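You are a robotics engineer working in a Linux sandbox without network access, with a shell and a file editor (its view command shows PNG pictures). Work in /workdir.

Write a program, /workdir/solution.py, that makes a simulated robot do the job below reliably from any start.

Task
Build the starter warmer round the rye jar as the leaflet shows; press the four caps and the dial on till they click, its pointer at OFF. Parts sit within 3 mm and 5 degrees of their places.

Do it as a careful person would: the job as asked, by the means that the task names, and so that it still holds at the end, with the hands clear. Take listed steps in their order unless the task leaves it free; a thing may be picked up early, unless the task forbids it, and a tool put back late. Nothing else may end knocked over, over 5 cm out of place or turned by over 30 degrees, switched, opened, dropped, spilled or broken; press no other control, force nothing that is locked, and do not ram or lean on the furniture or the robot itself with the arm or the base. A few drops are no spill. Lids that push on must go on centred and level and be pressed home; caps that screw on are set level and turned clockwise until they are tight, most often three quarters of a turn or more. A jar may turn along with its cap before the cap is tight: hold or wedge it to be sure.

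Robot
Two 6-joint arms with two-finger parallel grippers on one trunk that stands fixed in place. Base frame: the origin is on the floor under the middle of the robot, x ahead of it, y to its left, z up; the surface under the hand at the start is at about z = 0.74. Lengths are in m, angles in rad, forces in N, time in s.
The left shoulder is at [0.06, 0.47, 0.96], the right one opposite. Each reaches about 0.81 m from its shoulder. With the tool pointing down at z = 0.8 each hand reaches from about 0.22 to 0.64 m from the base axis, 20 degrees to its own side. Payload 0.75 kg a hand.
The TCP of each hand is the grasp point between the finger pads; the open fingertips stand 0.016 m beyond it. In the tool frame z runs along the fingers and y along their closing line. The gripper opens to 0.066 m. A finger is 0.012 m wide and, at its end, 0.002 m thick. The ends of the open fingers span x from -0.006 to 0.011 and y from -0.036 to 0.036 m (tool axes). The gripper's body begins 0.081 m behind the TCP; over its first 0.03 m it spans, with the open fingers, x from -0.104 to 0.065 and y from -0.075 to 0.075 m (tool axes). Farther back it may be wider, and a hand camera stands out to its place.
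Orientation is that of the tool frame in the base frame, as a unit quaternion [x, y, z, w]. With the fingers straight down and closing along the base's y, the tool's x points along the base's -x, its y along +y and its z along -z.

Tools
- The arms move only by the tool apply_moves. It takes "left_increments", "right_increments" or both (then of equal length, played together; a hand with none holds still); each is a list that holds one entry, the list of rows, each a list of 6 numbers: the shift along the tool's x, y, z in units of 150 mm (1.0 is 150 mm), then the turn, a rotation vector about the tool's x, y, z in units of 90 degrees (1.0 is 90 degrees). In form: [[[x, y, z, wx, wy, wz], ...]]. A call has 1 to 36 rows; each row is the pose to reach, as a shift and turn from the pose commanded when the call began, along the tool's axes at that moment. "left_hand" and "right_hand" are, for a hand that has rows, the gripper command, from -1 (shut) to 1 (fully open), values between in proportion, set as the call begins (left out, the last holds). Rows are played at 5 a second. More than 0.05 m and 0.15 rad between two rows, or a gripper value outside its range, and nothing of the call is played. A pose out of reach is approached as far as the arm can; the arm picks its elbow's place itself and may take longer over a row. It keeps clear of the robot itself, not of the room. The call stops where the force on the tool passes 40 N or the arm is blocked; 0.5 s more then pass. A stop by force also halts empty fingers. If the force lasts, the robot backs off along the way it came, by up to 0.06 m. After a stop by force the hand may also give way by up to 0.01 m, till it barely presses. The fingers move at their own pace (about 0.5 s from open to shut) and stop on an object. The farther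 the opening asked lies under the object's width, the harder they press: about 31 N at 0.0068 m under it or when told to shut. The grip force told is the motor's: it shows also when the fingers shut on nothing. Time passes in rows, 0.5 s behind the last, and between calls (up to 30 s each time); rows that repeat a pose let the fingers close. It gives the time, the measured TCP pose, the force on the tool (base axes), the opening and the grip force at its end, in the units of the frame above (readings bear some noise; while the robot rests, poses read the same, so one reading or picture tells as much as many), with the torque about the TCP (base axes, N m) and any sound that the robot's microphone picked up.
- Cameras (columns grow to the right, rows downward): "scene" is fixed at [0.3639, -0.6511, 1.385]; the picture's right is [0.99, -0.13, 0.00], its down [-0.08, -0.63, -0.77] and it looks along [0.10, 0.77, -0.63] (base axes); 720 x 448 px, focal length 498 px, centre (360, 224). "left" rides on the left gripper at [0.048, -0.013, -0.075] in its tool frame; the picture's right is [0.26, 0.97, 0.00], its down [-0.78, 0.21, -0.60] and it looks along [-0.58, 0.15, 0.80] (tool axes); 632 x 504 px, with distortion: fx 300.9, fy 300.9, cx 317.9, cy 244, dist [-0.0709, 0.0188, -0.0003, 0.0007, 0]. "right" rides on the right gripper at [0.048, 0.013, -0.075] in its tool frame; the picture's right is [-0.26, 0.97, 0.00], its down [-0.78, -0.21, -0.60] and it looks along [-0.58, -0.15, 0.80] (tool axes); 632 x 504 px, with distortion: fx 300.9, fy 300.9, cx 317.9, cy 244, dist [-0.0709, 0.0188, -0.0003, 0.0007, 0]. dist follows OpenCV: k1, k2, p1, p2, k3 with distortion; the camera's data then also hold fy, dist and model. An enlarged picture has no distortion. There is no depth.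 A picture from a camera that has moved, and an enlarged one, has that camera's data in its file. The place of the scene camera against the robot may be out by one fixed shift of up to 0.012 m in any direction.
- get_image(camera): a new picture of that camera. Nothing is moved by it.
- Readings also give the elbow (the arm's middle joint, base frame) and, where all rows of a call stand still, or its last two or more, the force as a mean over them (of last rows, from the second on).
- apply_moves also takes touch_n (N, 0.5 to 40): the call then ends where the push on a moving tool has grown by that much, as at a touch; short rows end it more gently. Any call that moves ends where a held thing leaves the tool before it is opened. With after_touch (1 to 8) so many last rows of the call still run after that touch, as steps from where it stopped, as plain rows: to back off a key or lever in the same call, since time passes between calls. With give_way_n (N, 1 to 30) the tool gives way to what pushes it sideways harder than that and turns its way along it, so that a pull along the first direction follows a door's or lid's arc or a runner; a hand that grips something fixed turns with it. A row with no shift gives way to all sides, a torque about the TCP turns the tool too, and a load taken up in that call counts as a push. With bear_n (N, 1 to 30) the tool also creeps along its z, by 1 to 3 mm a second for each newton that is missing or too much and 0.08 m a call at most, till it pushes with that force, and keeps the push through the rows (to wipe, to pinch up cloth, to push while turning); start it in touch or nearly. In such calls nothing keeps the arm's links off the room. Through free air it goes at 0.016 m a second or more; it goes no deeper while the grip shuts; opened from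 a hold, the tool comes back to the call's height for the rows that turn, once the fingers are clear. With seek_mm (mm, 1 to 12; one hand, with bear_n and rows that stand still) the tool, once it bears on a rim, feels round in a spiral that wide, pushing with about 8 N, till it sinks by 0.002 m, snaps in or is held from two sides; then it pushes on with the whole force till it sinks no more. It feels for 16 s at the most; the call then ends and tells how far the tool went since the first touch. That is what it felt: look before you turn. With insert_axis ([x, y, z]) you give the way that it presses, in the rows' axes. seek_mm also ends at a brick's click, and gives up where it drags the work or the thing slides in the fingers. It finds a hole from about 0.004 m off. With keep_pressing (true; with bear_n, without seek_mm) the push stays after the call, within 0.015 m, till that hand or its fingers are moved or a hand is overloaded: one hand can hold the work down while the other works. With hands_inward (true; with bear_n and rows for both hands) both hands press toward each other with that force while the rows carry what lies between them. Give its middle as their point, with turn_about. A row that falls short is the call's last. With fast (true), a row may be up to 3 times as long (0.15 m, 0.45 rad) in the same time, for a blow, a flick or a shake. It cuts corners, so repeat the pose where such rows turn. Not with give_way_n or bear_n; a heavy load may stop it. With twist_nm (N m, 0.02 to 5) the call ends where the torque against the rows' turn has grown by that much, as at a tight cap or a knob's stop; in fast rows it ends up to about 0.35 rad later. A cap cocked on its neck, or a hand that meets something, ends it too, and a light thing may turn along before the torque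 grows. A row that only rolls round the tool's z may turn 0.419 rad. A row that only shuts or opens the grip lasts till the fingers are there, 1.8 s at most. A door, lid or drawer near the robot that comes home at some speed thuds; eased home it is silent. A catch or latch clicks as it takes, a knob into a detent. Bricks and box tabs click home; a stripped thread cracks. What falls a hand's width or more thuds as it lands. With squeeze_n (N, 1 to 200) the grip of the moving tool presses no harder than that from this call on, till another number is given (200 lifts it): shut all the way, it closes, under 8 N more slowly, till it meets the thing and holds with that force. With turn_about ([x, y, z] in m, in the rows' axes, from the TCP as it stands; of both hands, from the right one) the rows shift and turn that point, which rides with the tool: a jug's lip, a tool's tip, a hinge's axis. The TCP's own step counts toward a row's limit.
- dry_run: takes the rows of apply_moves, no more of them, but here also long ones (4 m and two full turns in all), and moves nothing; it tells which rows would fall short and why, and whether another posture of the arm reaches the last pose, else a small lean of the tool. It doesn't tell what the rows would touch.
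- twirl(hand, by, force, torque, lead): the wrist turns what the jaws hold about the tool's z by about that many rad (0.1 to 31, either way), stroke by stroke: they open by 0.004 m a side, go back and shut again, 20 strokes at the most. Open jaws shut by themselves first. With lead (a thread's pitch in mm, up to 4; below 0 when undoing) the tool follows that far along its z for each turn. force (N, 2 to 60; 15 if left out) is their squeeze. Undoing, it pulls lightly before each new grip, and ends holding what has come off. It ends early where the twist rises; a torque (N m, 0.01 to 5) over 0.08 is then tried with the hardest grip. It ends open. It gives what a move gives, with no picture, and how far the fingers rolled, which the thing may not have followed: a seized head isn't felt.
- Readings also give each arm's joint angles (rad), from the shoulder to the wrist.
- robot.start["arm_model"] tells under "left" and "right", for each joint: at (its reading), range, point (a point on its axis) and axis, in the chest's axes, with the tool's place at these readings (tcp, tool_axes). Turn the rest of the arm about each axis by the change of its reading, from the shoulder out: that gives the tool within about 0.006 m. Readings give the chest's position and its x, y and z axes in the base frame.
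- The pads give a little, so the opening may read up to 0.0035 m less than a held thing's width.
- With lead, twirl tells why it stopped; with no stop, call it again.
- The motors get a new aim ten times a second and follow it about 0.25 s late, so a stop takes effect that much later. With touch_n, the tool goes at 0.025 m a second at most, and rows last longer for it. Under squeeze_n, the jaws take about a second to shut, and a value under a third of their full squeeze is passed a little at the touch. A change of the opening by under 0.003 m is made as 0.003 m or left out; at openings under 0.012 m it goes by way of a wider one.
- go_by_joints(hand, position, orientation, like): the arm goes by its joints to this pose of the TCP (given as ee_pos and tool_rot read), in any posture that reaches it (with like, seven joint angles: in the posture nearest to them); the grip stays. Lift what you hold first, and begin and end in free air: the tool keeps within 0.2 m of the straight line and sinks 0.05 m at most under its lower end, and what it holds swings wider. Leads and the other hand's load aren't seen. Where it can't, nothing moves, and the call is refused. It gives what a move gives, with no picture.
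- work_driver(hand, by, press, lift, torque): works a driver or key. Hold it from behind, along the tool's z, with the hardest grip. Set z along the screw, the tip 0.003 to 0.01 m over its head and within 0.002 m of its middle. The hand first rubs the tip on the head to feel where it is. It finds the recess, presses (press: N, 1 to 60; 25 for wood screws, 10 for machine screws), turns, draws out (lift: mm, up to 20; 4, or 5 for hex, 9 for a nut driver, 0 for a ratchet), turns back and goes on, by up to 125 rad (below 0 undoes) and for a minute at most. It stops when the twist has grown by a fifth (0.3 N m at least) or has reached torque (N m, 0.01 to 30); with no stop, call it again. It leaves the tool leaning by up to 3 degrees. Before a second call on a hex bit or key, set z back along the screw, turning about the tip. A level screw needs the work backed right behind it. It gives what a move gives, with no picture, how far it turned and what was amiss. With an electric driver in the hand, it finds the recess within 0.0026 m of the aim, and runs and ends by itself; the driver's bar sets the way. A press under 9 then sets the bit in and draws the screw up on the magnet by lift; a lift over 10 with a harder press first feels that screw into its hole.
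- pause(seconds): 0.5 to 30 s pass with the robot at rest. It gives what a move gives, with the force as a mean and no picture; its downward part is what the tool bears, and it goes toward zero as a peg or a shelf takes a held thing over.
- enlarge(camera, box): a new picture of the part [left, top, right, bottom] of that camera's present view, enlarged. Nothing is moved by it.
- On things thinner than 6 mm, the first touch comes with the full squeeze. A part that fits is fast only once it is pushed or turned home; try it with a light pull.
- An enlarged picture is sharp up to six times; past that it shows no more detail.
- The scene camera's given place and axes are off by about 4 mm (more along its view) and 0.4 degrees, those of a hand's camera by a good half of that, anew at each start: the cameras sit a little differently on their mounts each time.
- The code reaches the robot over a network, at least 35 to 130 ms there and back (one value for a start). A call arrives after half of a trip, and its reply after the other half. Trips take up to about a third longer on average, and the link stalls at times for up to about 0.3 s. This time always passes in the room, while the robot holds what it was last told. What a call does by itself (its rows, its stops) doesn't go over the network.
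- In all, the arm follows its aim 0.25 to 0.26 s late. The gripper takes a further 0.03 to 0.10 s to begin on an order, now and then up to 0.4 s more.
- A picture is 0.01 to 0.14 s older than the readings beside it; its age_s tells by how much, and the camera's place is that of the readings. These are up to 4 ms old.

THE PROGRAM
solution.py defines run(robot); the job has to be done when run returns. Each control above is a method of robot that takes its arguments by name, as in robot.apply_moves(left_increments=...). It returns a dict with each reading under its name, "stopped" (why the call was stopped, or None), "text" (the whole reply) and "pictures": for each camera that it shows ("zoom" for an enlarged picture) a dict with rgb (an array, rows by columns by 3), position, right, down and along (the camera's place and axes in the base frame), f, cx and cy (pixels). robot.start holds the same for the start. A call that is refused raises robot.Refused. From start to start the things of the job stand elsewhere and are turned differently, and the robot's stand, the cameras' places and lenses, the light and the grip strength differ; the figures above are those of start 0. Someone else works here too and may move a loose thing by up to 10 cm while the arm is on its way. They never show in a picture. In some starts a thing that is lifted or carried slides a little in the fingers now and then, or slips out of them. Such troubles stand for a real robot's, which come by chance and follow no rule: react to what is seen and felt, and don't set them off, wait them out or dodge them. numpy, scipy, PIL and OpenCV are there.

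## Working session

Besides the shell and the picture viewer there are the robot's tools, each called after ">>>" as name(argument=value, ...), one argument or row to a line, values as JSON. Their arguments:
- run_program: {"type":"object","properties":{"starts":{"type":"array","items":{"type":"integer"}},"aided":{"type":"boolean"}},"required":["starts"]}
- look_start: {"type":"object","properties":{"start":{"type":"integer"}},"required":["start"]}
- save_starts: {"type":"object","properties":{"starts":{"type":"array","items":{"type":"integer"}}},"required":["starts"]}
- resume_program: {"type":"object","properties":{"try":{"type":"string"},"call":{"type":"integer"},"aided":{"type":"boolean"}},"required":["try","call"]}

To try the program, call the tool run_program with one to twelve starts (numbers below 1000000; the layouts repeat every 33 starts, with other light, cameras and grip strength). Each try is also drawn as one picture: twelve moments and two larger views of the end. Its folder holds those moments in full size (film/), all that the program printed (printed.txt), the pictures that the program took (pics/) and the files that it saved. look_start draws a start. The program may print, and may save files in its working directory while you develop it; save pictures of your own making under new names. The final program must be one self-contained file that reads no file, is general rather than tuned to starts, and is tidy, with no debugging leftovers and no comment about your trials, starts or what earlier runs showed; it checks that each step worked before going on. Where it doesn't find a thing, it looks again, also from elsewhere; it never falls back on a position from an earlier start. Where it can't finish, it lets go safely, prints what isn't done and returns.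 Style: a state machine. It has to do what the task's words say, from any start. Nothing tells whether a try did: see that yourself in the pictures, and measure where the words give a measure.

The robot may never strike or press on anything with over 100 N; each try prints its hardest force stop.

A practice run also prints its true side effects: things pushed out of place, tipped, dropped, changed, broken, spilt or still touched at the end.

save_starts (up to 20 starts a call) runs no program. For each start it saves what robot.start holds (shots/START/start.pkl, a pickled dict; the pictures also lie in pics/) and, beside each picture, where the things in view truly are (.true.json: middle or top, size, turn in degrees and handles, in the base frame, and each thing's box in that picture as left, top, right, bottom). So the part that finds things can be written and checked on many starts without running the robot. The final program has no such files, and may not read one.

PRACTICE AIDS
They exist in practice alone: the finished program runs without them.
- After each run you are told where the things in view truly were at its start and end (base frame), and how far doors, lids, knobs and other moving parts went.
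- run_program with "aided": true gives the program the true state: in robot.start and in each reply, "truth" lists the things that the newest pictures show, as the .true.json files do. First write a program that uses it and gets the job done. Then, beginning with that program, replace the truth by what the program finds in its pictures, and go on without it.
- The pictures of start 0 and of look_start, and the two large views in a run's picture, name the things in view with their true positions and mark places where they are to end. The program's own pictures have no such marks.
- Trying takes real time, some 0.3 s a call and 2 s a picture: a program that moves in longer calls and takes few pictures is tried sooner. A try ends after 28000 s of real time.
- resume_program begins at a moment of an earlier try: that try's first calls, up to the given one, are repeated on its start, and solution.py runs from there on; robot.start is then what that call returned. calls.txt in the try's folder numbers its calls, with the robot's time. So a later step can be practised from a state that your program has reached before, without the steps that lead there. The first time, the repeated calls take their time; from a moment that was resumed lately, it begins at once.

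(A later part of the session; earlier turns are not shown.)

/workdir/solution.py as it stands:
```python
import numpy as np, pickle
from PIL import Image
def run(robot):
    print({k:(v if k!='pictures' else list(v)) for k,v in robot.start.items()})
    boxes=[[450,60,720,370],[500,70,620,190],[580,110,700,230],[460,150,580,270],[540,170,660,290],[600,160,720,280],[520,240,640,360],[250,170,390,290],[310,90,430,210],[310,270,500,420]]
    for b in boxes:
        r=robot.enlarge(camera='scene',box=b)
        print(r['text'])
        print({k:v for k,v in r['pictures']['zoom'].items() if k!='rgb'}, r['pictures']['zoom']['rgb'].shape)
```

View /workdir/runs/002_start0/pics/001_zoom.png

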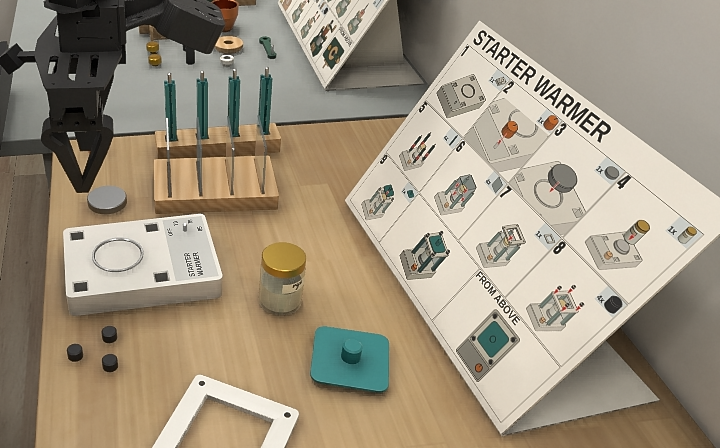

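View /workdir/runs/002_start0/pics/002_zoom.png

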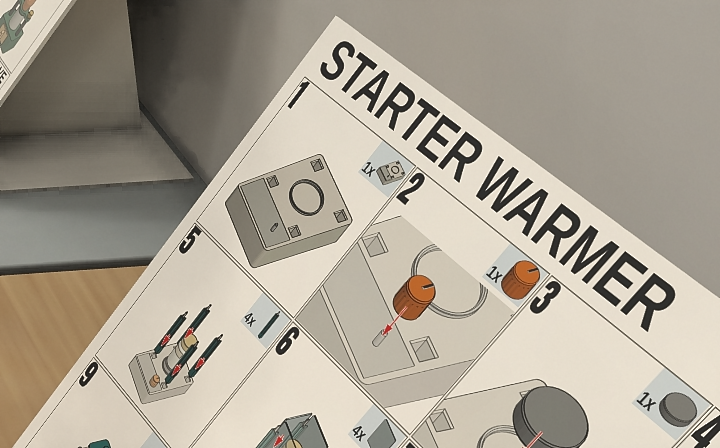

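View /workdir/runs/002_start0/pics/005_zoom.png

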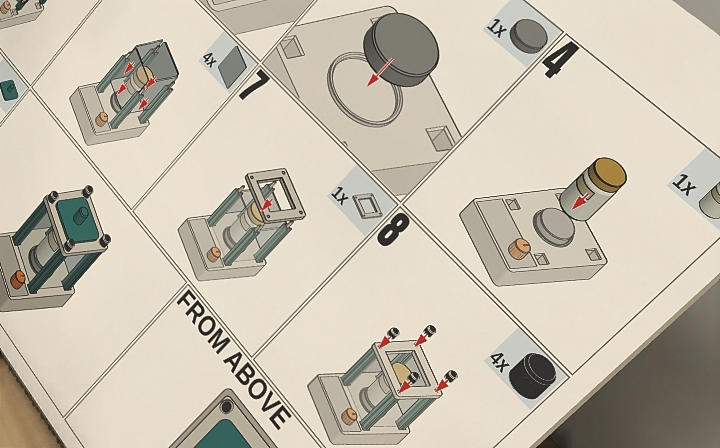

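View /workdir/runs/002_start0/pics/008_zoom.png

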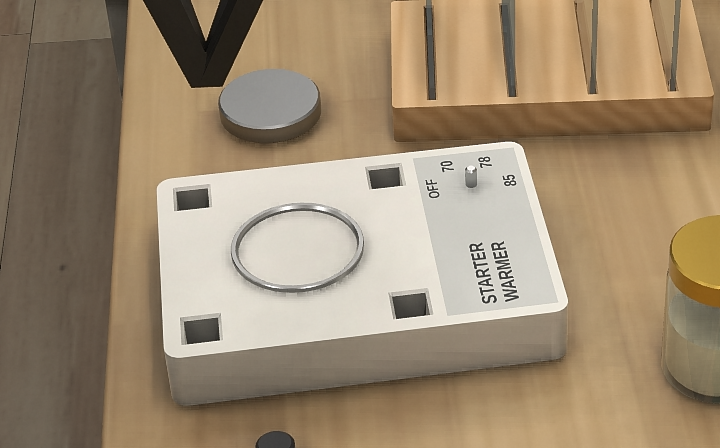

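View /workdir/runs/002_start0/pics/009_zoom.png

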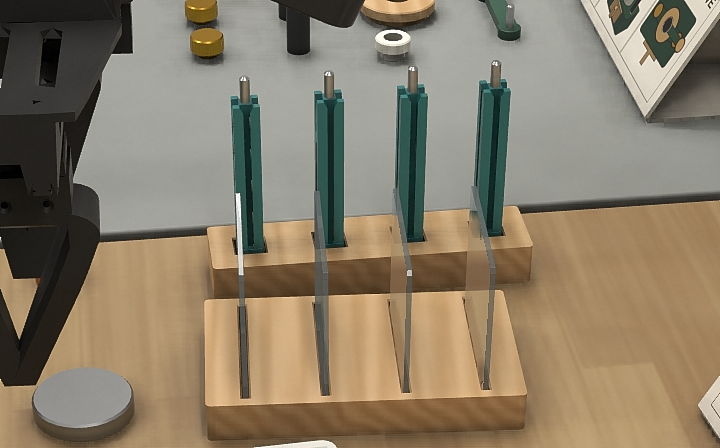

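View /workdir/runs/002_start0/film.png

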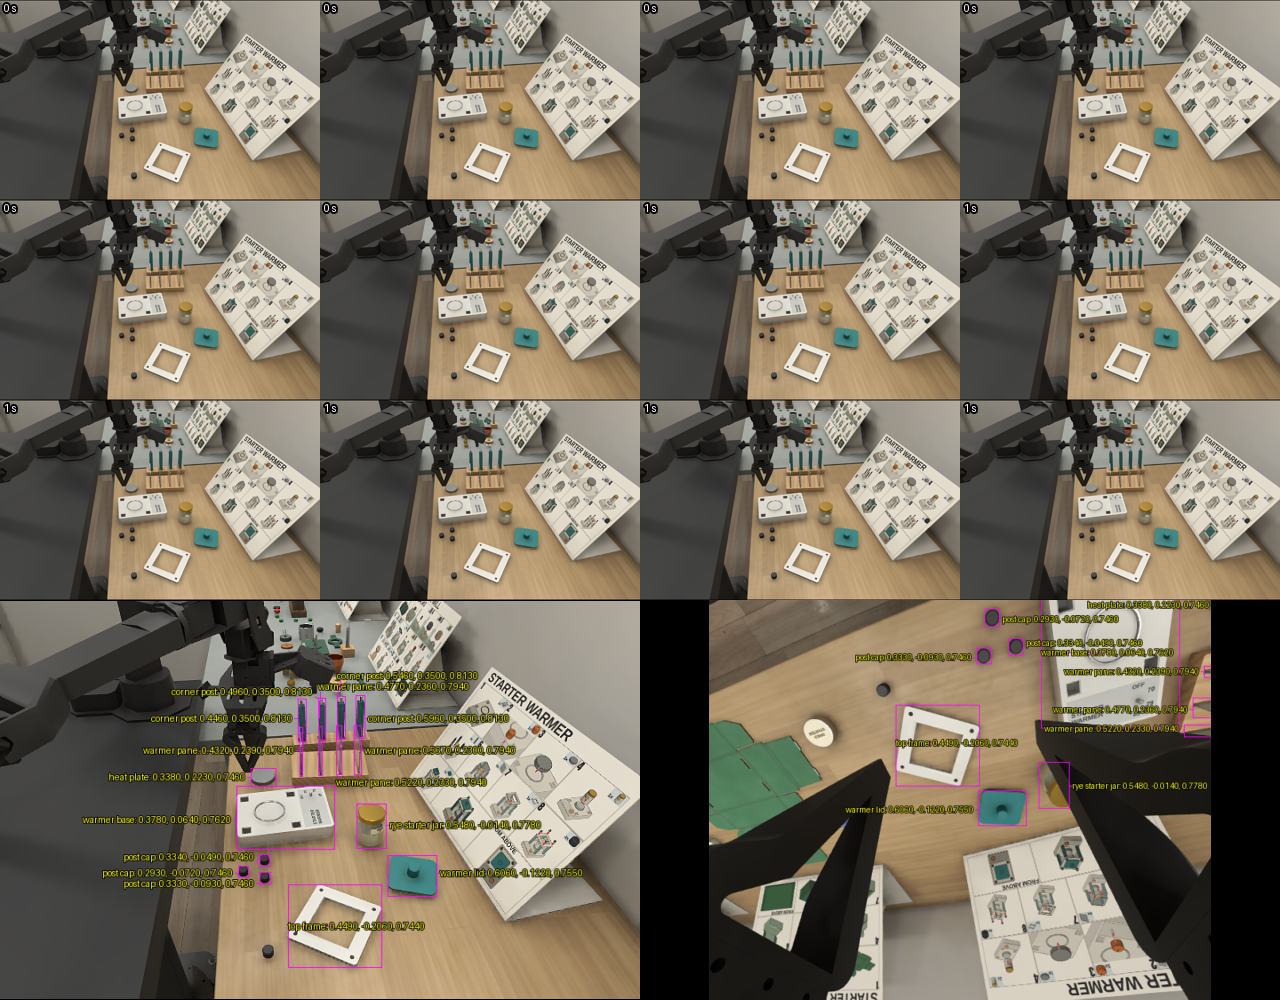

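```bash
cd /workdir; mkdir -p tmp; cat > mont.py <<'EOF'
import sys
from PIL import Image, ImageDraw
def mont(files,out,cols=2,scale=1.0,labels=None):
    ims=[Image.open(f).convert('RGB') for f in files]
    w=int(max(i.width for i in ims)*scale);h=int(max(i.height for i in ims)*scale)
    rows=(len(ims)+cols-1)//cols
    M=Image.new('RGB',(w*cols,h*rows))
    for k,i in enumerate(ims):
        i=i.resize((int(i.width*scale),int(i.height*scale)),Image.LANCZOS)
        ImageDraw.Draw(i).text((3,3),labels[k] if labels else files[k][-34:],fill=(255,255,0))
        M.paste(i,((k%cols)*w,(k//cols)*h))
    M.save(out)
if __name__=='__main__':
    mont(sys.argv[4:],sys.argv[1],int(sys.argv[2]),float(sys.argv[3]))
EOF
python3 mont.py tmp/a.png 2 1 shots/{1,2,3,4,5,6}/pics/000_scene.png
python3 mont.py tmp/b.png 3 0.75 shots/{7,8,9,10,11,12,13,14,15,16,17,18}/pics/000_scene.png
python3 - <<'EOF'
import json,pickle
for s in range(20):
    d=pickle.load(open(f'/workdir/shots/{s}/start.pkl','rb'))
    seen={}
    for c in ('scene','left','right'):
        for t in json.load(open(f'/workdir/shots/{s}/pics/000_{c}.true.json'))['things']:
            seen[(t['name'],tuple(t['centre']))]=t
    print(s,d['left_ee_pos'],d['right_ee_pos'],d['chest position'],d['pictures']['scene']['position'])
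    print('   ','; '.join(f"{k[0].split()[-1]} {k[1][0]:.3f},{k[1][1]:.3f},{k[1][2]:.3f}@{t['yaw']:.0f}" for k,t in sorted(seen.items())))
EOF
```

```text
0 [0.3509, 0.2286, 1.0848] [0.3353, -0.1136, 1.0421] [-0.0001, 0.0001, 0.9599] [ 0.3639 -0.6511  1.385 ]
    post 0.446,0.350,0.813@-90; post 0.496,0.350,0.813@-90; post 0.546,0.350,0.813@-90; post 0.596,0.350,0.813@-90; plate 0.338,0.223,0.746@-98; cap 0.293,-0.072,0.746@-91; cap 0.333,-0.093,0.746@-34; cap 0.334,-0.049,0.746@-169; jar 0.548,-0.014,0.778@30; frame 0.449,-0.206,0.744@148; base 0.378,0.064,0.762@93; lid 0.606,-0.122,0.755@71; pane 0.432,0.239,0.794@-94; pane 0.477,0.236,0.794@-94; pane 0.522,0.233,0.794@-94; pane 0.567,0.230,0.794@-94
1 [0.3371, 0.1095, 0.9844] [0.3098, -0.1716, 1.0882] [0.0001, 0.0, 0.9601] [0.0714 0.3791 1.591 ]
    post 0.434,0.305,0.813@-88; post 0.484,0.307,0.813@-88; post 0.534,0.309,0.813@-88; post 0.584,0.311,0.813@-88; plate 0.591,0.023,0.746@-12; cap 0.257,-0.171,0.746@26; cap 0.275,-0.132,0.746@72; cap 0.379,-0.342,0.746@61; jar 0.507,-0.191,0.778@-102; frame 0.383,-0.219,0.744@107; base 0.434,-0.010,0.762@-90; lid 0.684,-0.251,0.755@108; pane 0.453,0.164,0.794@-79; pane 0.497,0.173,0.794@-79; pane 0.541,0.181,0.794@-79; pane 0.585,0.190,0.794@-79
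2 [0.3291, 0.7121, 0.9755] [0.3151, -0.1617, 1.0836] [-0.0, 0.0001, 0.9601] [0.1832 0.8499 1.6157]
    post 0.438,0.354,0.813@-86; post 0.488,0.357,0.813@-86; post 0.538,0.361,0.813@-86; post 0.588,0.364,0.813@-86; plate 0.328,0.247,0.746@86; cap 0.300,-0.116,0.746@-23; cap 0.347,-0.012,0.746@-98; cap 0.369,-0.146,0.746@-155; jar 0.604,-0.098,0.778@1; frame 0.455,-0.250,0.744@-73; base 0.475,-0.015,0.762@175; lid 0.648,-0.249,0.755@11; pane 0.492,0.173,0.794@-64; pane 0.533,0.193,0.794@-64; pane 0.573,0.212,0.794@-64; pane 0.614,0.232,0.794@-64
3 [0.3367, 0.1083, 0.9832] [0.3106, -0.1701, 1.0829] [0.0001, -0.0, 0.9598] [0.1171 0.648  1.9222]
    post 0.325,0.324,0.813@-86; post 0.375,0.327,0.813@-86; post 0.425,0.330,0.813@-86; post 0.475,0.333,0.813@-86; plate 0.343,0.099,0.746@-85; cap 0.291,-0.047,0.746@113; cap 0.294,-0.103,0.746@129; cap 0.301,0.009,0.746@-75; jar 0.549,-0.214,0.778@86; frame 0.444,-0.101,0.744@-92; base 0.496,0.053,0.762@-88; lid 0.682,-0.264,0.755@147; pane 0.467,0.225,0.794@-101; pane 0.511,0.216,0.794@-101; pane 0.555,0.208,0.794@-101; pane 0.599,0.199,0.794@-101
4 [0.3354, 0.1149, 1.0319] [0.3223, -0.1472, 1.0661] [0.0002, 0.0002, 0.9599] [0.0717 0.7106 1.8179]
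    post 0.284,0.308,0.813@-101; post 0.333,0.299,0.813@-101; post 0.382,0.289,0.813@-101; post 0.431,0.280,0.813@-101; plate 0.276,0.116,0.746@-115; cap 0.248,-0.088,0.746@80; cap 0.289,-0.220,0.746@-149; cap 0.411,-0.165,0.746@154; jar 0.561,-0.334,0.778@-60; frame 0.392,-0.287,0.744@14; base 0.402,-0.031,0.762@-98; lid 0.564,-0.219,0.755@145; pane 0.460,0.177,0.794@-102; pane 0.504,0.167,0.794@-102; pane 0.548,0.158,0.794@-102; pane 0.592,0.149,0.794@-102
5 [0.3649, 0.205, 1.037] [0.2653, -0.118, 1.0847] [-0.0, -0.0001, 0.96] [ 0.3633 -0.607   1.4543]
    post 0.507,0.306,0.813@-87; post 0.557,0.309,0.813@-87; post 0.607,0.312,0.813@-87; post 0.656,0.314,0.813@-87; plate 0.355,0.027,0.746@-158; cap 0.340,-0.096,0.746@-99; cap 0.352,-0.164,0.746@-148; cap 0.416,-0.051,0.746@-162; jar 0.668,-0.113,0.778@150; frame 0.537,-0.196,0.744@-111; base 0.553,0.032,0.762@-95; lid 0.679,-0.217,0.755@7; pane 0.501,0.189,0.794@-88; pane 0.546,0.191,0.794@-88; pane 0.591,0.193,0.794@-88; pane 0.636,0.195,0.794@-88
6 [0.3938, 0.2104, 1.0043] [0.3471, -0.0667, 0.9605] [0.0001, 0.0, 0.96] [0.2744 0.8126 1.3874]
    post 0.521,0.394,0.813@-82; post 0.570,0.401,0.813@-82; post 0.620,0.408,0.813@-82; post 0.669,0.414,0.813@-82; plate 0.314,0.091,0.746@-112; cap 0.276,-0.077,0.746@-131; cap 0.277,-0.019,0.746@-90; cap 0.312,-0.029,0.746@-96; jar 0.583,-0.055,0.778@173; frame 0.429,-0.077,0.744@-126; base 0.486,0.114,0.762@-104; lid 0.676,-0.203,0.755@-95; pane 0.475,0.283,0.794@-87; pane 0.520,0.286,0.794@-87; pane 0.565,0.288,0.794@-87; pane 0.610,0.291,0.794@-87
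7 [0.3116, 0.17, 1.0742] [0.2798, -0.0777, 1.0862] [0.0001, 0.0, 0.9601] [ 0.1463 -0.5129  1.8534]
    post 0.480,0.346,0.813@-84; post 0.529,0.352,0.813@-84; post 0.579,0.358,0.813@-84; post 0.629,0.363,0.813@-84; plate 0.335,0.209,0.746@-38; cap 0.280,-0.076,0.746@-10; cap 0.302,-0.178,0.746@-79; cap 0.310,0.051,0.746@-66; jar 0.649,0.090,0.778@-85; frame 0.442,-0.115,0.744@-90; base 0.447,0.054,0.762@-88; lid 0.638,-0.094,0.755@-2; pane 0.454,0.230,0.794@-90; pane 0.499,0.230,0.794@-90; pane 0.544,0.230,0.794@-90; pane 0.589,0.229,0.794@-90
8 [0.3574, 0.2912, 1.0492] [0.3492, -0.0578, 0.96] [-0.0001, 0.0, 0.9598] [0.3143 0.6445 1.4523]
    post 0.390,0.343,0.813@-91; post 0.440,0.342,0.813@-91; post 0.490,0.341,0.813@-91; post 0.540,0.340,0.813@-91; plate 0.280,0.219,0.746@-24; cap 0.268,0.071,0.746@70; cap 0.274,-0.151,0.746@-55; cap 0.282,-0.010,0.746@-113; jar 0.585,-0.025,0.778@-37; frame 0.426,-0.280,0.744@-100; base 0.429,0.088,0.762@-87; lid 0.425,-0.080,0.755@-125; pane 0.411,0.236,0.794@-90; pane 0.456,0.236,0.794@-90; pane 0.501,0.236,0.794@-90; pane 0.546,0.236,0.794@-90
9 [0.4221, 0.2856, 1.0093] [0.3245, -0.1423, 1.0176] [0.0, 0.0001, 0.9601] [0.0506 1.0085 1.532 ]
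    post 0.418,0.366,0.813@-89; post 0.468,0.366,0.813@-89; post 0.518,0.367,0.813@-89; post 0.568,0.367,0.813@-89; plate 0.380,0.225,0.746@-45; cap 0.325,-0.234,0.746@-15; cap 0.326,-0.051,0.746@82; cap 0.340,0.031,0.746@-134; jar 0.575,-0.057,0.778@87; frame 0.447,-0.107,0.744@-74; base 0.473,0.075,0.762@-90; lid 0.641,-0.191,0.755@-151; pane 0.530,0.225,0.794@-91; pane 0.575,0.224,0.794@-91; pane 0.620,0.223,0.794@-91; pane 0.665,0.221,0.794@-91
10 [0.4075, 0.3194, 1.03] [0.3524, -0.0289, 0.9649] [-0.0, -0.0, 0.9601] [ 0.3173 -0.5062  1.4792]
    post 0.418,0.459,0.813@-88; post 0.468,0.461,0.813@-88; post 0.518,0.463,0.813@-88; post 0.568,0.464,0.813@-88; plate 0.272,0.265,0.746@-17; cap 0.306,0.114,0.746@-34; cap 0.331,0.015,0.746@39; cap 0.379,0.067,0.746@-4; jar 0.594,0.056,0.778@177; frame 0.441,-0.028,0.744@2; base 0.440,0.172,0.762@-87; lid 0.555,-0.166,0.755@20; pane 0.512,0.335,0.794@-97; pane 0.556,0.330,0.794@-97; pane 0.601,0.324,0.794@-97; pane 0.646,0.319,0.794@-97
11 [0.3259, 0.1391, 1.0089] [0.3385, -0.1033, 1.0182] [0.0001, -0.0, 0.9601] [ 0.2989 -0.6542  1.4478]
    post 0.471,0.336,0.813@-90; post 0.521,0.336,0.813@-90; post 0.571,0.336,0.813@-90; plate 0.324,0.134,0.746@-165; cap 0.323,-0.100,0.746@-98; cap 0.338,-0.327,0.746@173; cap 0.357,-0.214,0.746@-147; cap 0.409,-0.209,0.746@-130; jar 0.623,-0.093,0.778@65; frame 0.455,-0.088,0.744@-162; base 0.483,0.085,0.762@-91; lid 0.550,-0.285,0.755@165; pane 0.416,0.239,0.794@-94; pane 0.461,0.236,0.794@-94; pane 0.506,0.233,0.794@-94; pane 0.551,0.231,0.794@-94
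12 [0.3308, 0.1276, 1.0434] [0.3334, -0.1194, 1.0322] [0.0001, 0.0, 0.96] [ 0.2587 -0.5971  1.5623]
    post 0.467,0.292,0.813@-89; post 0.517,0.293,0.813@-89; post 0.567,0.293,0.813@-89; post 0.617,0.293,0.813@-89; plate 0.306,0.016,0.746@97; cap 0.307,-0.105,0.746@120; cap 0.320,-0.047,0.746@147; cap 0.386,-0.108,0.746@-153; jar 0.643,0.033,0.778@157; frame 0.492,-0.189,0.744@-18; base 0.473,0.025,0.762@-90; lid 0.597,-0.341,0.755@127; pane 0.506,0.177,0.794@-84; pane 0.550,0.182,0.794@-84; pane 0.595,0.187,0.794@-84; pane 0.640,0.191,0.794@-84
13 [0.3629, 0.2095, 1.0523] [0.3384, -0.1036, 1.024] [-0.0, 0.0001, 0.9599] [ 0.1284 -0.6726  1.8023]
    post 0.512,0.429,0.813@-83; post 0.561,0.435,0.813@-83; post 0.611,0.441,0.813@-83; post 0.661,0.447,0.813@-83; plate 0.313,0.252,0.746@-42; cap 0.277,0.161,0.746@176; cap 0.290,0.054,0.746@6; cap 0.320,-0.062,0.746@-164; jar 0.418,-0.203,0.778@12; frame 0.407,0.046,0.744@-85; base 0.604,0.133,0.762@173; lid 0.563,-0.211,0.755@129; pane 0.483,0.329,0.794@-96; pane 0.528,0.324,0.794@-96; pane 0.573,0.319,0.794@-96; pane 0.618,0.314,0.794@-96
14 [0.3155, 0.161, 1.0789] [0.3136, -0.164, 1.0592] [0.0001, 0.0, 0.9598] [0.2172 0.6167 1.4301]
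    post 0.367,0.319,0.813@-90; post 0.417,0.319,0.813@-90; post 0.467,0.319,0.813@-90; post 0.517,0.320,0.813@-90; plate 0.346,0.231,0.746@-102; cap 0.246,-0.103,0.746@172; cap 0.306,-0.055,0.746@26; cap 0.378,-0.300,0.746@-68; jar 0.604,0.003,0.778@85; frame 0.385,-0.205,0.744@-85; base 0.446,0.015,0.762@-97; lid 0.576,-0.163,0.755@-168; pane 0.435,0.186,0.794@-88; pane 0.480,0.188,0.794@-88; pane 0.525,0.190,0.794@-88; pane 0.570,0.192,0.794@-88
15 [0.3566, 0.2194, 1.0646] [0.3458, -0.0752, 0.9661] [-0.0, -0.0, 0.9601] [ 0.1642 -0.6118  1.899 ]
    post 0.410,0.392,0.813@-86; post 0.460,0.396,0.813@-86; post 0.510,0.400,0.813@-86; post 0.560,0.404,0.813@-86; plate 0.329,0.353,0.746@89; cap 0.317,-0.063,0.746@-39; cap 0.323,-0.020,0.746@-20; cap 0.361,-0.024,0.746@74; jar 0.387,-0.237,0.778@-172; frame 0.491,-0.070,0.744@-124; base 0.456,0.122,0.762@-86; lid 0.662,-0.193,0.755@21; pane 0.465,0.289,0.794@-91; pane 0.510,0.288,0.794@-91; pane 0.555,0.287,0.794@-91; pane 0.600,0.286,0.794@-91
16 [0.3133, 0.7295, 0.9947] [0.2775, -0.0847, 1.0561] [-0.0, 0.0001, 0.9601] [0.1915 0.1991 1.9331]
    post 0.475,0.348,0.813@-92; post 0.525,0.346,0.813@-92; post 0.575,0.344,0.813@-92; post 0.625,0.342,0.813@-92; plate 0.320,0.023,0.746@-115; cap 0.309,0.099,0.746@-158; cap 0.397,-0.045,0.746@166; cap 0.400,-0.100,0.746@-109; jar 0.623,0.044,0.778@174; frame 0.501,-0.076,0.744@-88; base 0.475,0.086,0.762@-88; lid 0.632,-0.284,0.755@-62; pane 0.468,0.232,0.794@-88; pane 0.513,0.234,0.794@-88; pane 0.558,0.236,0.794@-88; pane 0.603,0.238,0.794@-88
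17 [0.3221, 0.1478, 1.0353] [0.3749, -0.1854, 1.0142] [-0.0, 0.0001, 0.96] [0.1728 0.6229 1.4772]
    post 0.439,0.281,0.813@-95; post 0.488,0.276,0.813@-95; post 0.538,0.272,0.813@-95; post 0.588,0.267,0.813@-95; plate 0.308,0.178,0.746@156; cap 0.302,-0.070,0.746@100; cap 0.331,-0.164,0.746@148; cap 0.359,-0.269,0.746@-125; jar 0.585,-0.121,0.778@154; frame 0.432,-0.151,0.744@-94; base 0.469,0.017,0.762@-90; lid 0.682,-0.239,0.755@147; pane 0.394,0.164,0.794@-92; pane 0.439,0.163,0.794@-92; pane 0.484,0.161,0.794@-92; pane 0.529,0.160,0.794@-92
18 [0.425, 0.2616, 1.0249] [0.4023, -0.1127, 0.9654] [0.0, -0.0, 0.96] [ 0.2421 -0.0521  1.7564]
    post 0.419,0.367,0.813@-93; post 0.469,0.364,0.813@-93; post 0.519,0.362,0.813@-93; post 0.569,0.359,0.813@-93; plate 0.304,0.072,0.746@105; cap 0.319,-0.028,0.746@-60; cap 0.364,-0.068,0.746@-139; cap 0.366,-0.165,0.746@-172; jar 0.656,-0.070,0.778@144; frame 0.509,-0.115,0.744@-82; base 0.470,0.073,0.762@83; lid 0.426,-0.281,0.755@99; pane 0.438,0.236,0.794@-89; pane 0.483,0.236,0.794@-89; pane 0.528,0.237,0.794@-89; pane 0.573,0.237,0.794@-89
19 [0.3619, 0.2109, 1.0453] [0.2803, -0.0737, 1.0457] [0.0001, -0.0001, 0.9599] [0.1481 0.778  1.8119]
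    post 0.370,0.323,0.813@-81; post 0.419,0.331,0.813@-81; post 0.469,0.339,0.813@-81; post 0.518,0.346,0.813@-81; plate 0.298,0.312,0.746@0; cap 0.297,-0.156,0.746@20; cap 0.418,-0.056,0.746@89; cap 0.459,-0.021,0.746@73; jar 0.598,-0.282,0.778@-31; frame 0.454,-0.151,0.744@-94; base 0.409,0.075,0.762@90; lid 0.622,-0.076,0.755@177; pane 0.438,0.218,0.794@-91; pane 0.483,0.217,0.794@-91; pane 0.528,0.217,0.794@-91; pane 0.573,0.216,0.794@-91
```

View /workdir/tmp/a.png

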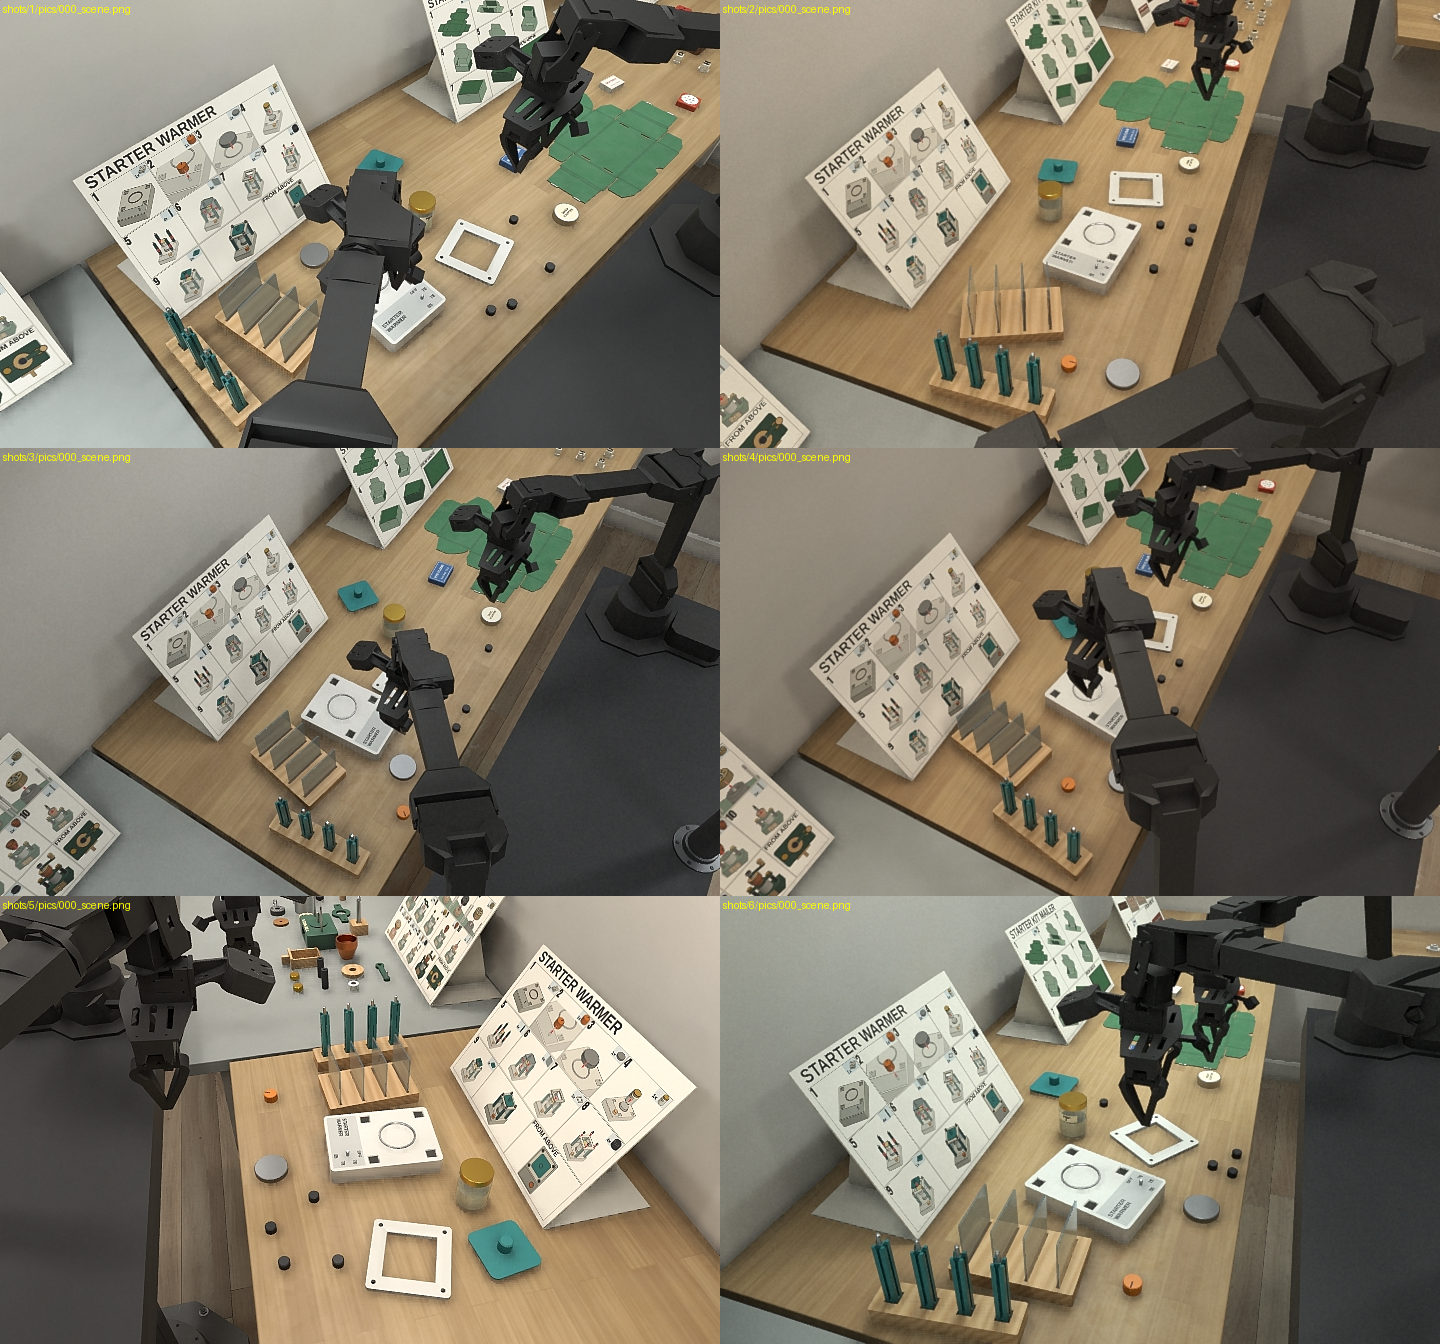

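View /workdir/tmp/b.png

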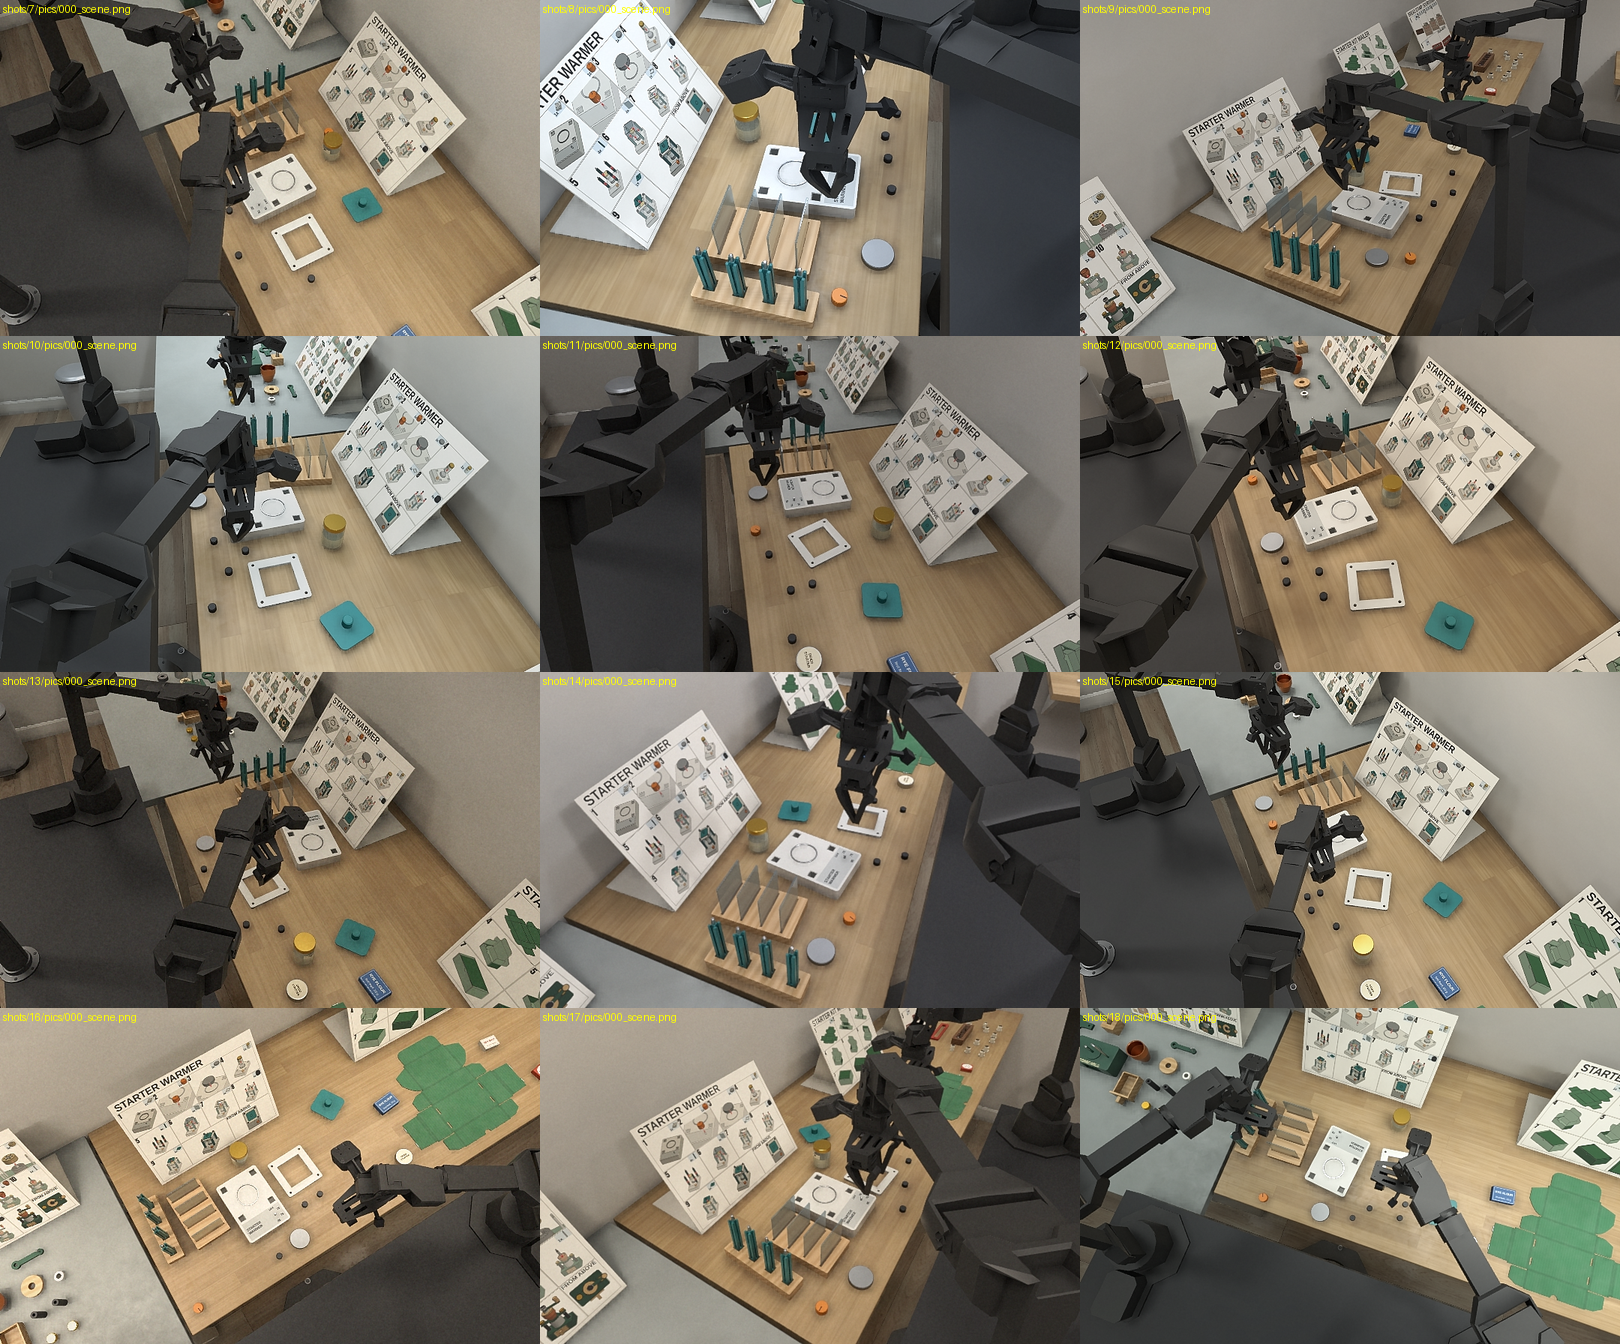

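```bash
cd /workdir; mkdir -p exp; cat > exp/lib0.py <<'EOF'
import numpy as np, pickle, time
from scipy.spatial.transform import Rotation as Rot
def down(yaw, pitch=0., roll=0.):
    return Rot.from_euler('z',yaw,degrees=True).as_matrix()@np.diag([-1.,1,-1])@Rot.from_euler('yx',[pitch,roll],degrees=True).as_matrix()
class R0:
    def __init__(s,robot):
        s.r=robot; s.last=robot.start; s.log=[]
        s.cmd={h:s.pose(h) for h in('left','right')}
    def pose(s,h):
        return np.array(s.last[h+'_ee_pos']),Rot.from_quat(s.last[h+'_tool_rot']).as_matrix()
    def call(s,name,tag='',**k):
        t=time.time()
        r=getattr(s.r,name)(**k)
        if 'left_ee_pos' in r: s.last=r
        rr={a:b for a,b in r.items() if a!='pictures'}
        rr['pics']={c:{a:b for a,b in p.items() if a!='rgb'} for c,p in r.get('pictures',{}).items()}
        s.log.append(dict(name=name,tag=tag,args=k,r=rr,cmd=dict(s.cmd),state={a:b for a,b in s.last.items() if a not in('pictures','truth','arm_model')},dt=time.time()-t))
        return r
    def move(s,h,p,R,grip=None,step=0.04,hold=0,**k):
        p0,R0_=s.cmd[h]
        d=R0_.T@(np.array(p)-p0); w=Rot.from_matrix(R0_.T@R).as_rotvec()
        n=int(max(1,np.ceil(np.linalg.norm(d)/step),np.ceil(np.linalg.norm(w)/0.14)))
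        rows=[list(np.r_[d*i/n/0.15,w*i/n/(np.pi/2)]) for i in range(1,n+1)]
        rows+=[rows[-1]]*hold
        a={h+'_increments':[rows]}
        if grip is not None:a[h+'_hand']=grip
        s.cmd[h]=(np.array(p,float),R)
        r=s.call('apply_moves',**a,**k)
        q,Q=s.pose(h)
        print(h,'t',r['time_s'],'cmd',np.round(p,4),'err mm',np.round((q-p)*1e3,1),'rot',np.round(Rot.from_matrix(Q@R.T).as_rotvec(degrees=True),2),'F',r[h+'_wrist_force'],'open',r[h+'_opening'],r['stopped'])
        return r
    def save(s):
        pickle.dump(s.log,open('log.pkl','wb'))
EOF
cat > exp/e1.py <<'EOF'
def run(robot):
    s=R0(robot)
    s.move('right',[0.3,-0.35,1.05],down(0))
    r=s.move('left',[0.38,0.06,0.93],down(0))
    print(r['text']); print(r.keys(), r['pictures'].keys())
    r=s.call('get_image',camera='left'); print(r['text'],r.keys())
    r=s.call('enlarge',camera='left',box=[160,0,476,252]); print(r['text'],r.keys())
    s.move('left',[0.46,0.10,0.84],down(0))
    s.call('get_image',camera='left')
    s.call('enlarge',camera='left',box=[200,60,436,248])
    s.move('left',[0.46,0.10,0.95],down(0))
    s.move('left',[0.45,0.35,0.95],down(0))
    s.move('left',[0.446,0.35,0.915],down(0))
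    s.call('get_image',camera='left')
    s.call('enlarge',camera='left',box=[200,60,436,248])
    s.move('left',[0.446,0.35,0.95],down(0))
    s.move('left',[0.29,0.33,0.95],down(0))
    s.move('left',[0.29,0.33,0.80],down(0))
    s.call('get_image',camera='left')
    s.move('left',[0.29,0.33,0.95],down(0))
    s.move('right',[0.40,-0.206,0.95],down(0))
    s.move('right',[0.43,-0.206,0.83],down(0))
    s.call('get_image',camera='right')
    s.move('right',[0.31,-0.08,0.80],down(0))
    s.call('get_image',camera='right')
    s.save()
EOF
cat exp/lib0.py exp/e1.py > solution.py
```

```text
(no output)
```

>>> run_program(
  starts=[0],
)

```text
start 0: the program ran to its end; ended at 21 s after 22 calls; force stops 0; side effects: none; picture: runs/003_start0/film.png
truly, at the start (base frame, m): warmer base middle [0.378, 0.064, 0.762], turned 93.0 degrees; heat plate middle [0.338, 0.223, 0.746], turned -98.0 degrees; rye starter jar middle [0.548, -0.014, 0.778], turned 30.0 degrees; corner post middle [0.446, 0.35, 0.813], turned -90.0 degrees; warmer pane middle [0.432, 0.239, 0.794], turned -94.0 degrees; corner post middle [0.496, 0.35, 0.813], turned -90.0 degrees; warmer pane middle [0.477, 0.236, 0.794], turned -94.0 degrees; corner post middle [0.546, 0.35, 0.813], turned -90.0 degrees; warmer pane middle [0.522, 0.233, 0.794], turned -94.0 degrees; corner post middle [0.596, 0.35, 0.813], turned -90.0 degrees; warmer pane middle [0.567, 0.23, 0.794], turned -94.0 degrees; top frame middle [0.449, -0.206, 0.744], turned 148.0 degrees; warmer lid middle [0.606, -0.122, 0.755], turned 71.0 degrees; post cap middle [0.293, -0.072, 0.746], turned -91.0 degrees; post cap middle [0.334, -0.049, 0.746], turned -169.0 degrees; post cap middle [0.333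, -0.093, 0.746], turned -34.0 degrees
truly, at the end (base frame, m): warmer base middle [0.378, 0.064, 0.762], turned 93.0 degrees; heat plate middle [0.338, 0.223, 0.746], turned -98.0 degrees; rye starter jar middle [0.548, -0.014, 0.778], turned 30.0 degrees; corner post middle [0.446, 0.35, 0.813], turned -90.0 degrees; warmer pane middle [0.432, 0.239, 0.794], turned -94.0 degrees; corner post middle [0.496, 0.35, 0.813], turned -90.0 degrees; warmer pane middle [0.477, 0.236, 0.794], turned -94.0 degrees; corner post middle [0.546, 0.35, 0.813], turned -90.0 degrees; warmer pane middle [0.522, 0.233, 0.794], turned -94.0 degrees; corner post middle [0.596, 0.35, 0.813], turned -90.0 degrees; warmer pane middle [0.567, 0.23, 0.794], turned -94.0 degrees; top frame middle [0.449, -0.206, 0.744], turned 148.0 degrees; warmer lid middle [0.606, -0.122, 0.755], turned 71.0 degrees; post cap middle [0.293, -0.072, 0.746], turned -91.0 degrees; post cap middle [0.334, -0.049, 0.746], turned -169.0 degrees; post cap middle [0.314, -0.125, 0.747], turned -34.0 degrees
[0.901, 0.6, 0.0, 1.108, -0.003, 1.445, 0.897]
left_elbow: [0.196, 0.2989, 1.1741]
right_ee_pos: [0.3014, -0.3502, 1.0517]
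right_tool_rot: [0.002, 1.0, 0.001, -0.004]
right_wrist_force: [4.3, 1.7, 0.9]
right_ft_torque: [0.0, -0.04, 0.01]
right_opening: 0.066
right_grasp_force: 0.2
right_joint angles: [0.456, -0.291, 0.0, 1.906, 0.005, 1.534, 0.457]
right_elbow: [0.034, -0.4829, 1.2642]
left joints allow a turn about the tool's z of: [3.84, -2.094]
chest position: [-0.0001, 0.0001, 0.9599]
chest axes: [[1.0, 0.0, 0.0], [0.0, 1.0, 0.0], [0.0, 0.0, 1.0]]
dict_keys(['stopped', 'text', 'time_s', 'left_ee_pos', 'left_tool_rot', 'left_wrist_force', 'left_ft_torque', 'left_opening', 'left_grasp_force', 'left_joint angles', 'left_elbow', 'right_ee_pos', 'right_tool_rot', 'right_wrist_force', 'right_ft_torque', 'right_opening', 'right_grasp_force', 'right_joint angles', 'right_elbow', "left joints allow a turn about the tool's z of", 'chest position', 'chest axes', 'pictures']) dict_keys([])
taken dict_keys(['stopped', 'text', 'taken', 'pictures'])
1.89 times; it has an f, cx and cy of its own dict_keys(['stopped', 'text', '1.89 times; it has an f, cx and cy of its own', 'pictures'])
left t 5.5 cmd [0.46 0.1  0.84] err mm [-4.4  4.8  3.4] rot [ 0.46  0.34 -0.11] F [-6.2, 6.0, 1.6] open 0.066 None
left t 7.0 cmd [0.46 0.1  0.95] err mm [ -2.6   3.4 -21. ] rot [ 1.6   1.6  -0.11] F [-1.1, 1.3, -2.5] open 0.066 None
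left t 9.0 cmd [0.45 0.35 0.95] err mm [ 2.9 -3.5 -8.6] rot [ 0.23  1.38 -0.23] F [6.0, -1.6, -0.1] open 0.066 None
left t 9.8 cmd [0.446 0.35  0.915] err mm [ 1.6 -1.2  2.5] rot [-0.23  0.11 -0.23] F [1.4, -0.2, 1.1] open 0.066 None
left t 11.1 cmd [0.446 0.35  0.95 ] err mm [ -1.   -0.3 -11.4] rot [ 0.23  1.83 -0.23] F [-0.9, -0.8, -2.9] open 0.066 None
left t 12.5 cmd [0.29 0.33 0.95] err mm [ 4.7 -0.6  0.1] rot [0.11 0.69 0.  ] F [4.7, -2.7, 1.3] open 0.066 None
left t 14.0 cmd [0.29 0.33 0.8 ] err mm [ 4.5 -2.2  5.1] rot [-0.46 -0.57 -0.11] F [1.5, -0.6, 1.9] open 0.066 None
left t 15.5 cmd [0.29 0.33 0.95] err mm [-3.3  0.3 -5.1] rot [ 0.23  0.92 -0.23] F [-0.5, 0.6, -2.7] open 0.066 None
right t 17.4 cmd [ 0.4   -0.206  0.95 ] err mm [-2.2 -2.9  3.4] rot [ 0.23  0.23 -0.11] F [-4.4, -2.5, -0.1] open 0.066 None
right t 18.8 cmd [ 0.43  -0.206  0.83 ] err mm [-1.1  3.4  8.7] rot [ 0.57 -0.34 -0.23] F [-0.8, 0.5, 1.8] open 0.066 None
right t 20.5 cmd [ 0.31 -0.08  0.8 ] err mm [-1.   1.1  4.9] rot [ 0.11 -0.11 -0.23] F [-2.6, -4.1, 0.8] open 0.066 None
```

```bash
cd /workdir; ls runs/003_start0 runs/003_start0/pics; cat runs/003_start0/calls.txt | cut -c1-200; head -c 1500 runs/003_start0/printed.txt; P=runs/003_start0/pics; python3 mont.py tmp/a.png 3 1 $(ls $P/*.png | grep -v 000_)
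```

```text
runs/003_start0:
calls.txt
film
film.png
log.pkl
pics
printed.txt
solution.py

runs/003_start0/pics:
000_left.json
000_left.png
000_right.json
000_right.png
000_scene.json
000_scene.png
003_left.json
003_left.png
004_zoom.json
004_zoom.png
007_left.json
007_left.png
008_zoom.json
008_zoom.png
012_left.json
012_left.png
013_zoom.json
013_zoom.png
018_left.json
018_left.png
023_right.json
023_right.png
025_right.json
025_right.png
1 1.8 s apply_moves
2 3.7 s apply_moves
3 3.8 s get_image
4 4.0 s enlarge
5 5.5 s apply_moves
6 5.6 s get_image
7 5.7 s enlarge
8 7.0 s apply_moves
9 9.0 s apply_moves
10 9.8 s apply_moves
11 10.0 s get_image
12 10.1 s enlarge
13 11.1 s apply_moves
14 12.5 s apply_moves
15 14.0 s apply_moves
16 14.1 s get_image
17 15.5 s apply_moves
18 17.4 s apply_moves
19 18.8 s apply_moves
20 18.9 s get_image
21 20.5 s apply_moves
22 20.6 s get_image
right t 1.8 cmd [ 0.3  -0.35  1.05] err mm [2.6 1.6 2.6] rot [ 0.23  0.34 -0.11] F [5.0, 1.4, 1.8] open 0.066 None
left t 3.7 cmd [0.38 0.06 0.93] err mm [-0.4  7.6  3.4] rot [ 0.57  0.23 -0.23] F [-4.0, 5.4, -1.0] open 0.066 None
time_s: 3.7
left_ee_pos: [0.3796, 0.0676, 0.9334]
left_tool_rot: [0.002, 1.0, 0.005, -0.002]
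left_wrist_force: [-4.0, 5.4, -1.0]
left_ft_torque: [0.18, 0.05, 0.0]
left_opening: 0.066
left_grasp_force: 0.2
left_joint angles: [0.901, 0.6, 0.0, 1.108, -0.003, 1.445, 0.897]
left_elbow: [0.196, 0.2989, 1.1741]
right_ee_pos: [0.3014, -0.3502, 1.0517]
right_tool_rot: [0.002, 1.0, 0.001, -0.004]
right_wrist_force: [4.3, 1.7, 0.9]
right_ft_torque: [0.0, -0.04, 0.01]
right_opening: 0.066
right_grasp_force: 0.2
right_joint angles: [0.456, -0.291, 0.0, 1.906, 0.005, 1.534, 0.457]
right_elbow: [0.034, -0.4829, 1.2642]
left joints allow a turn about the tool's z of: [3.84, -2.094]
chest position: [-0.0001, 0.0001, 0.9599]
chest axes: [[1.0, 0.0, 0.0], [0.0, 1.0, 0.0], [0.0, 0.0, 1.0]]
dict_keys(['stopped', 'text', 'time_s', 'left_ee_pos', 'left_tool_rot', 'left_wrist_force', 'left_ft_torque', 'left_opening', 'left_grasp_force', 'left_joint angles', 'left_elbow', 'right_ee_pos', 'right_tool_rot', 'right_wrist_force', 'right_ft_torque', 'right_opening', 'right_grasp_force', 'right_joint angles', 'right_elbow', "left joints allow a turn about the tool's z of", 'chest position', 'chest axes', 'pictures']) dict_keys([])
taken dict_keys(['stopped', 'text', 'taken', 'pi
```

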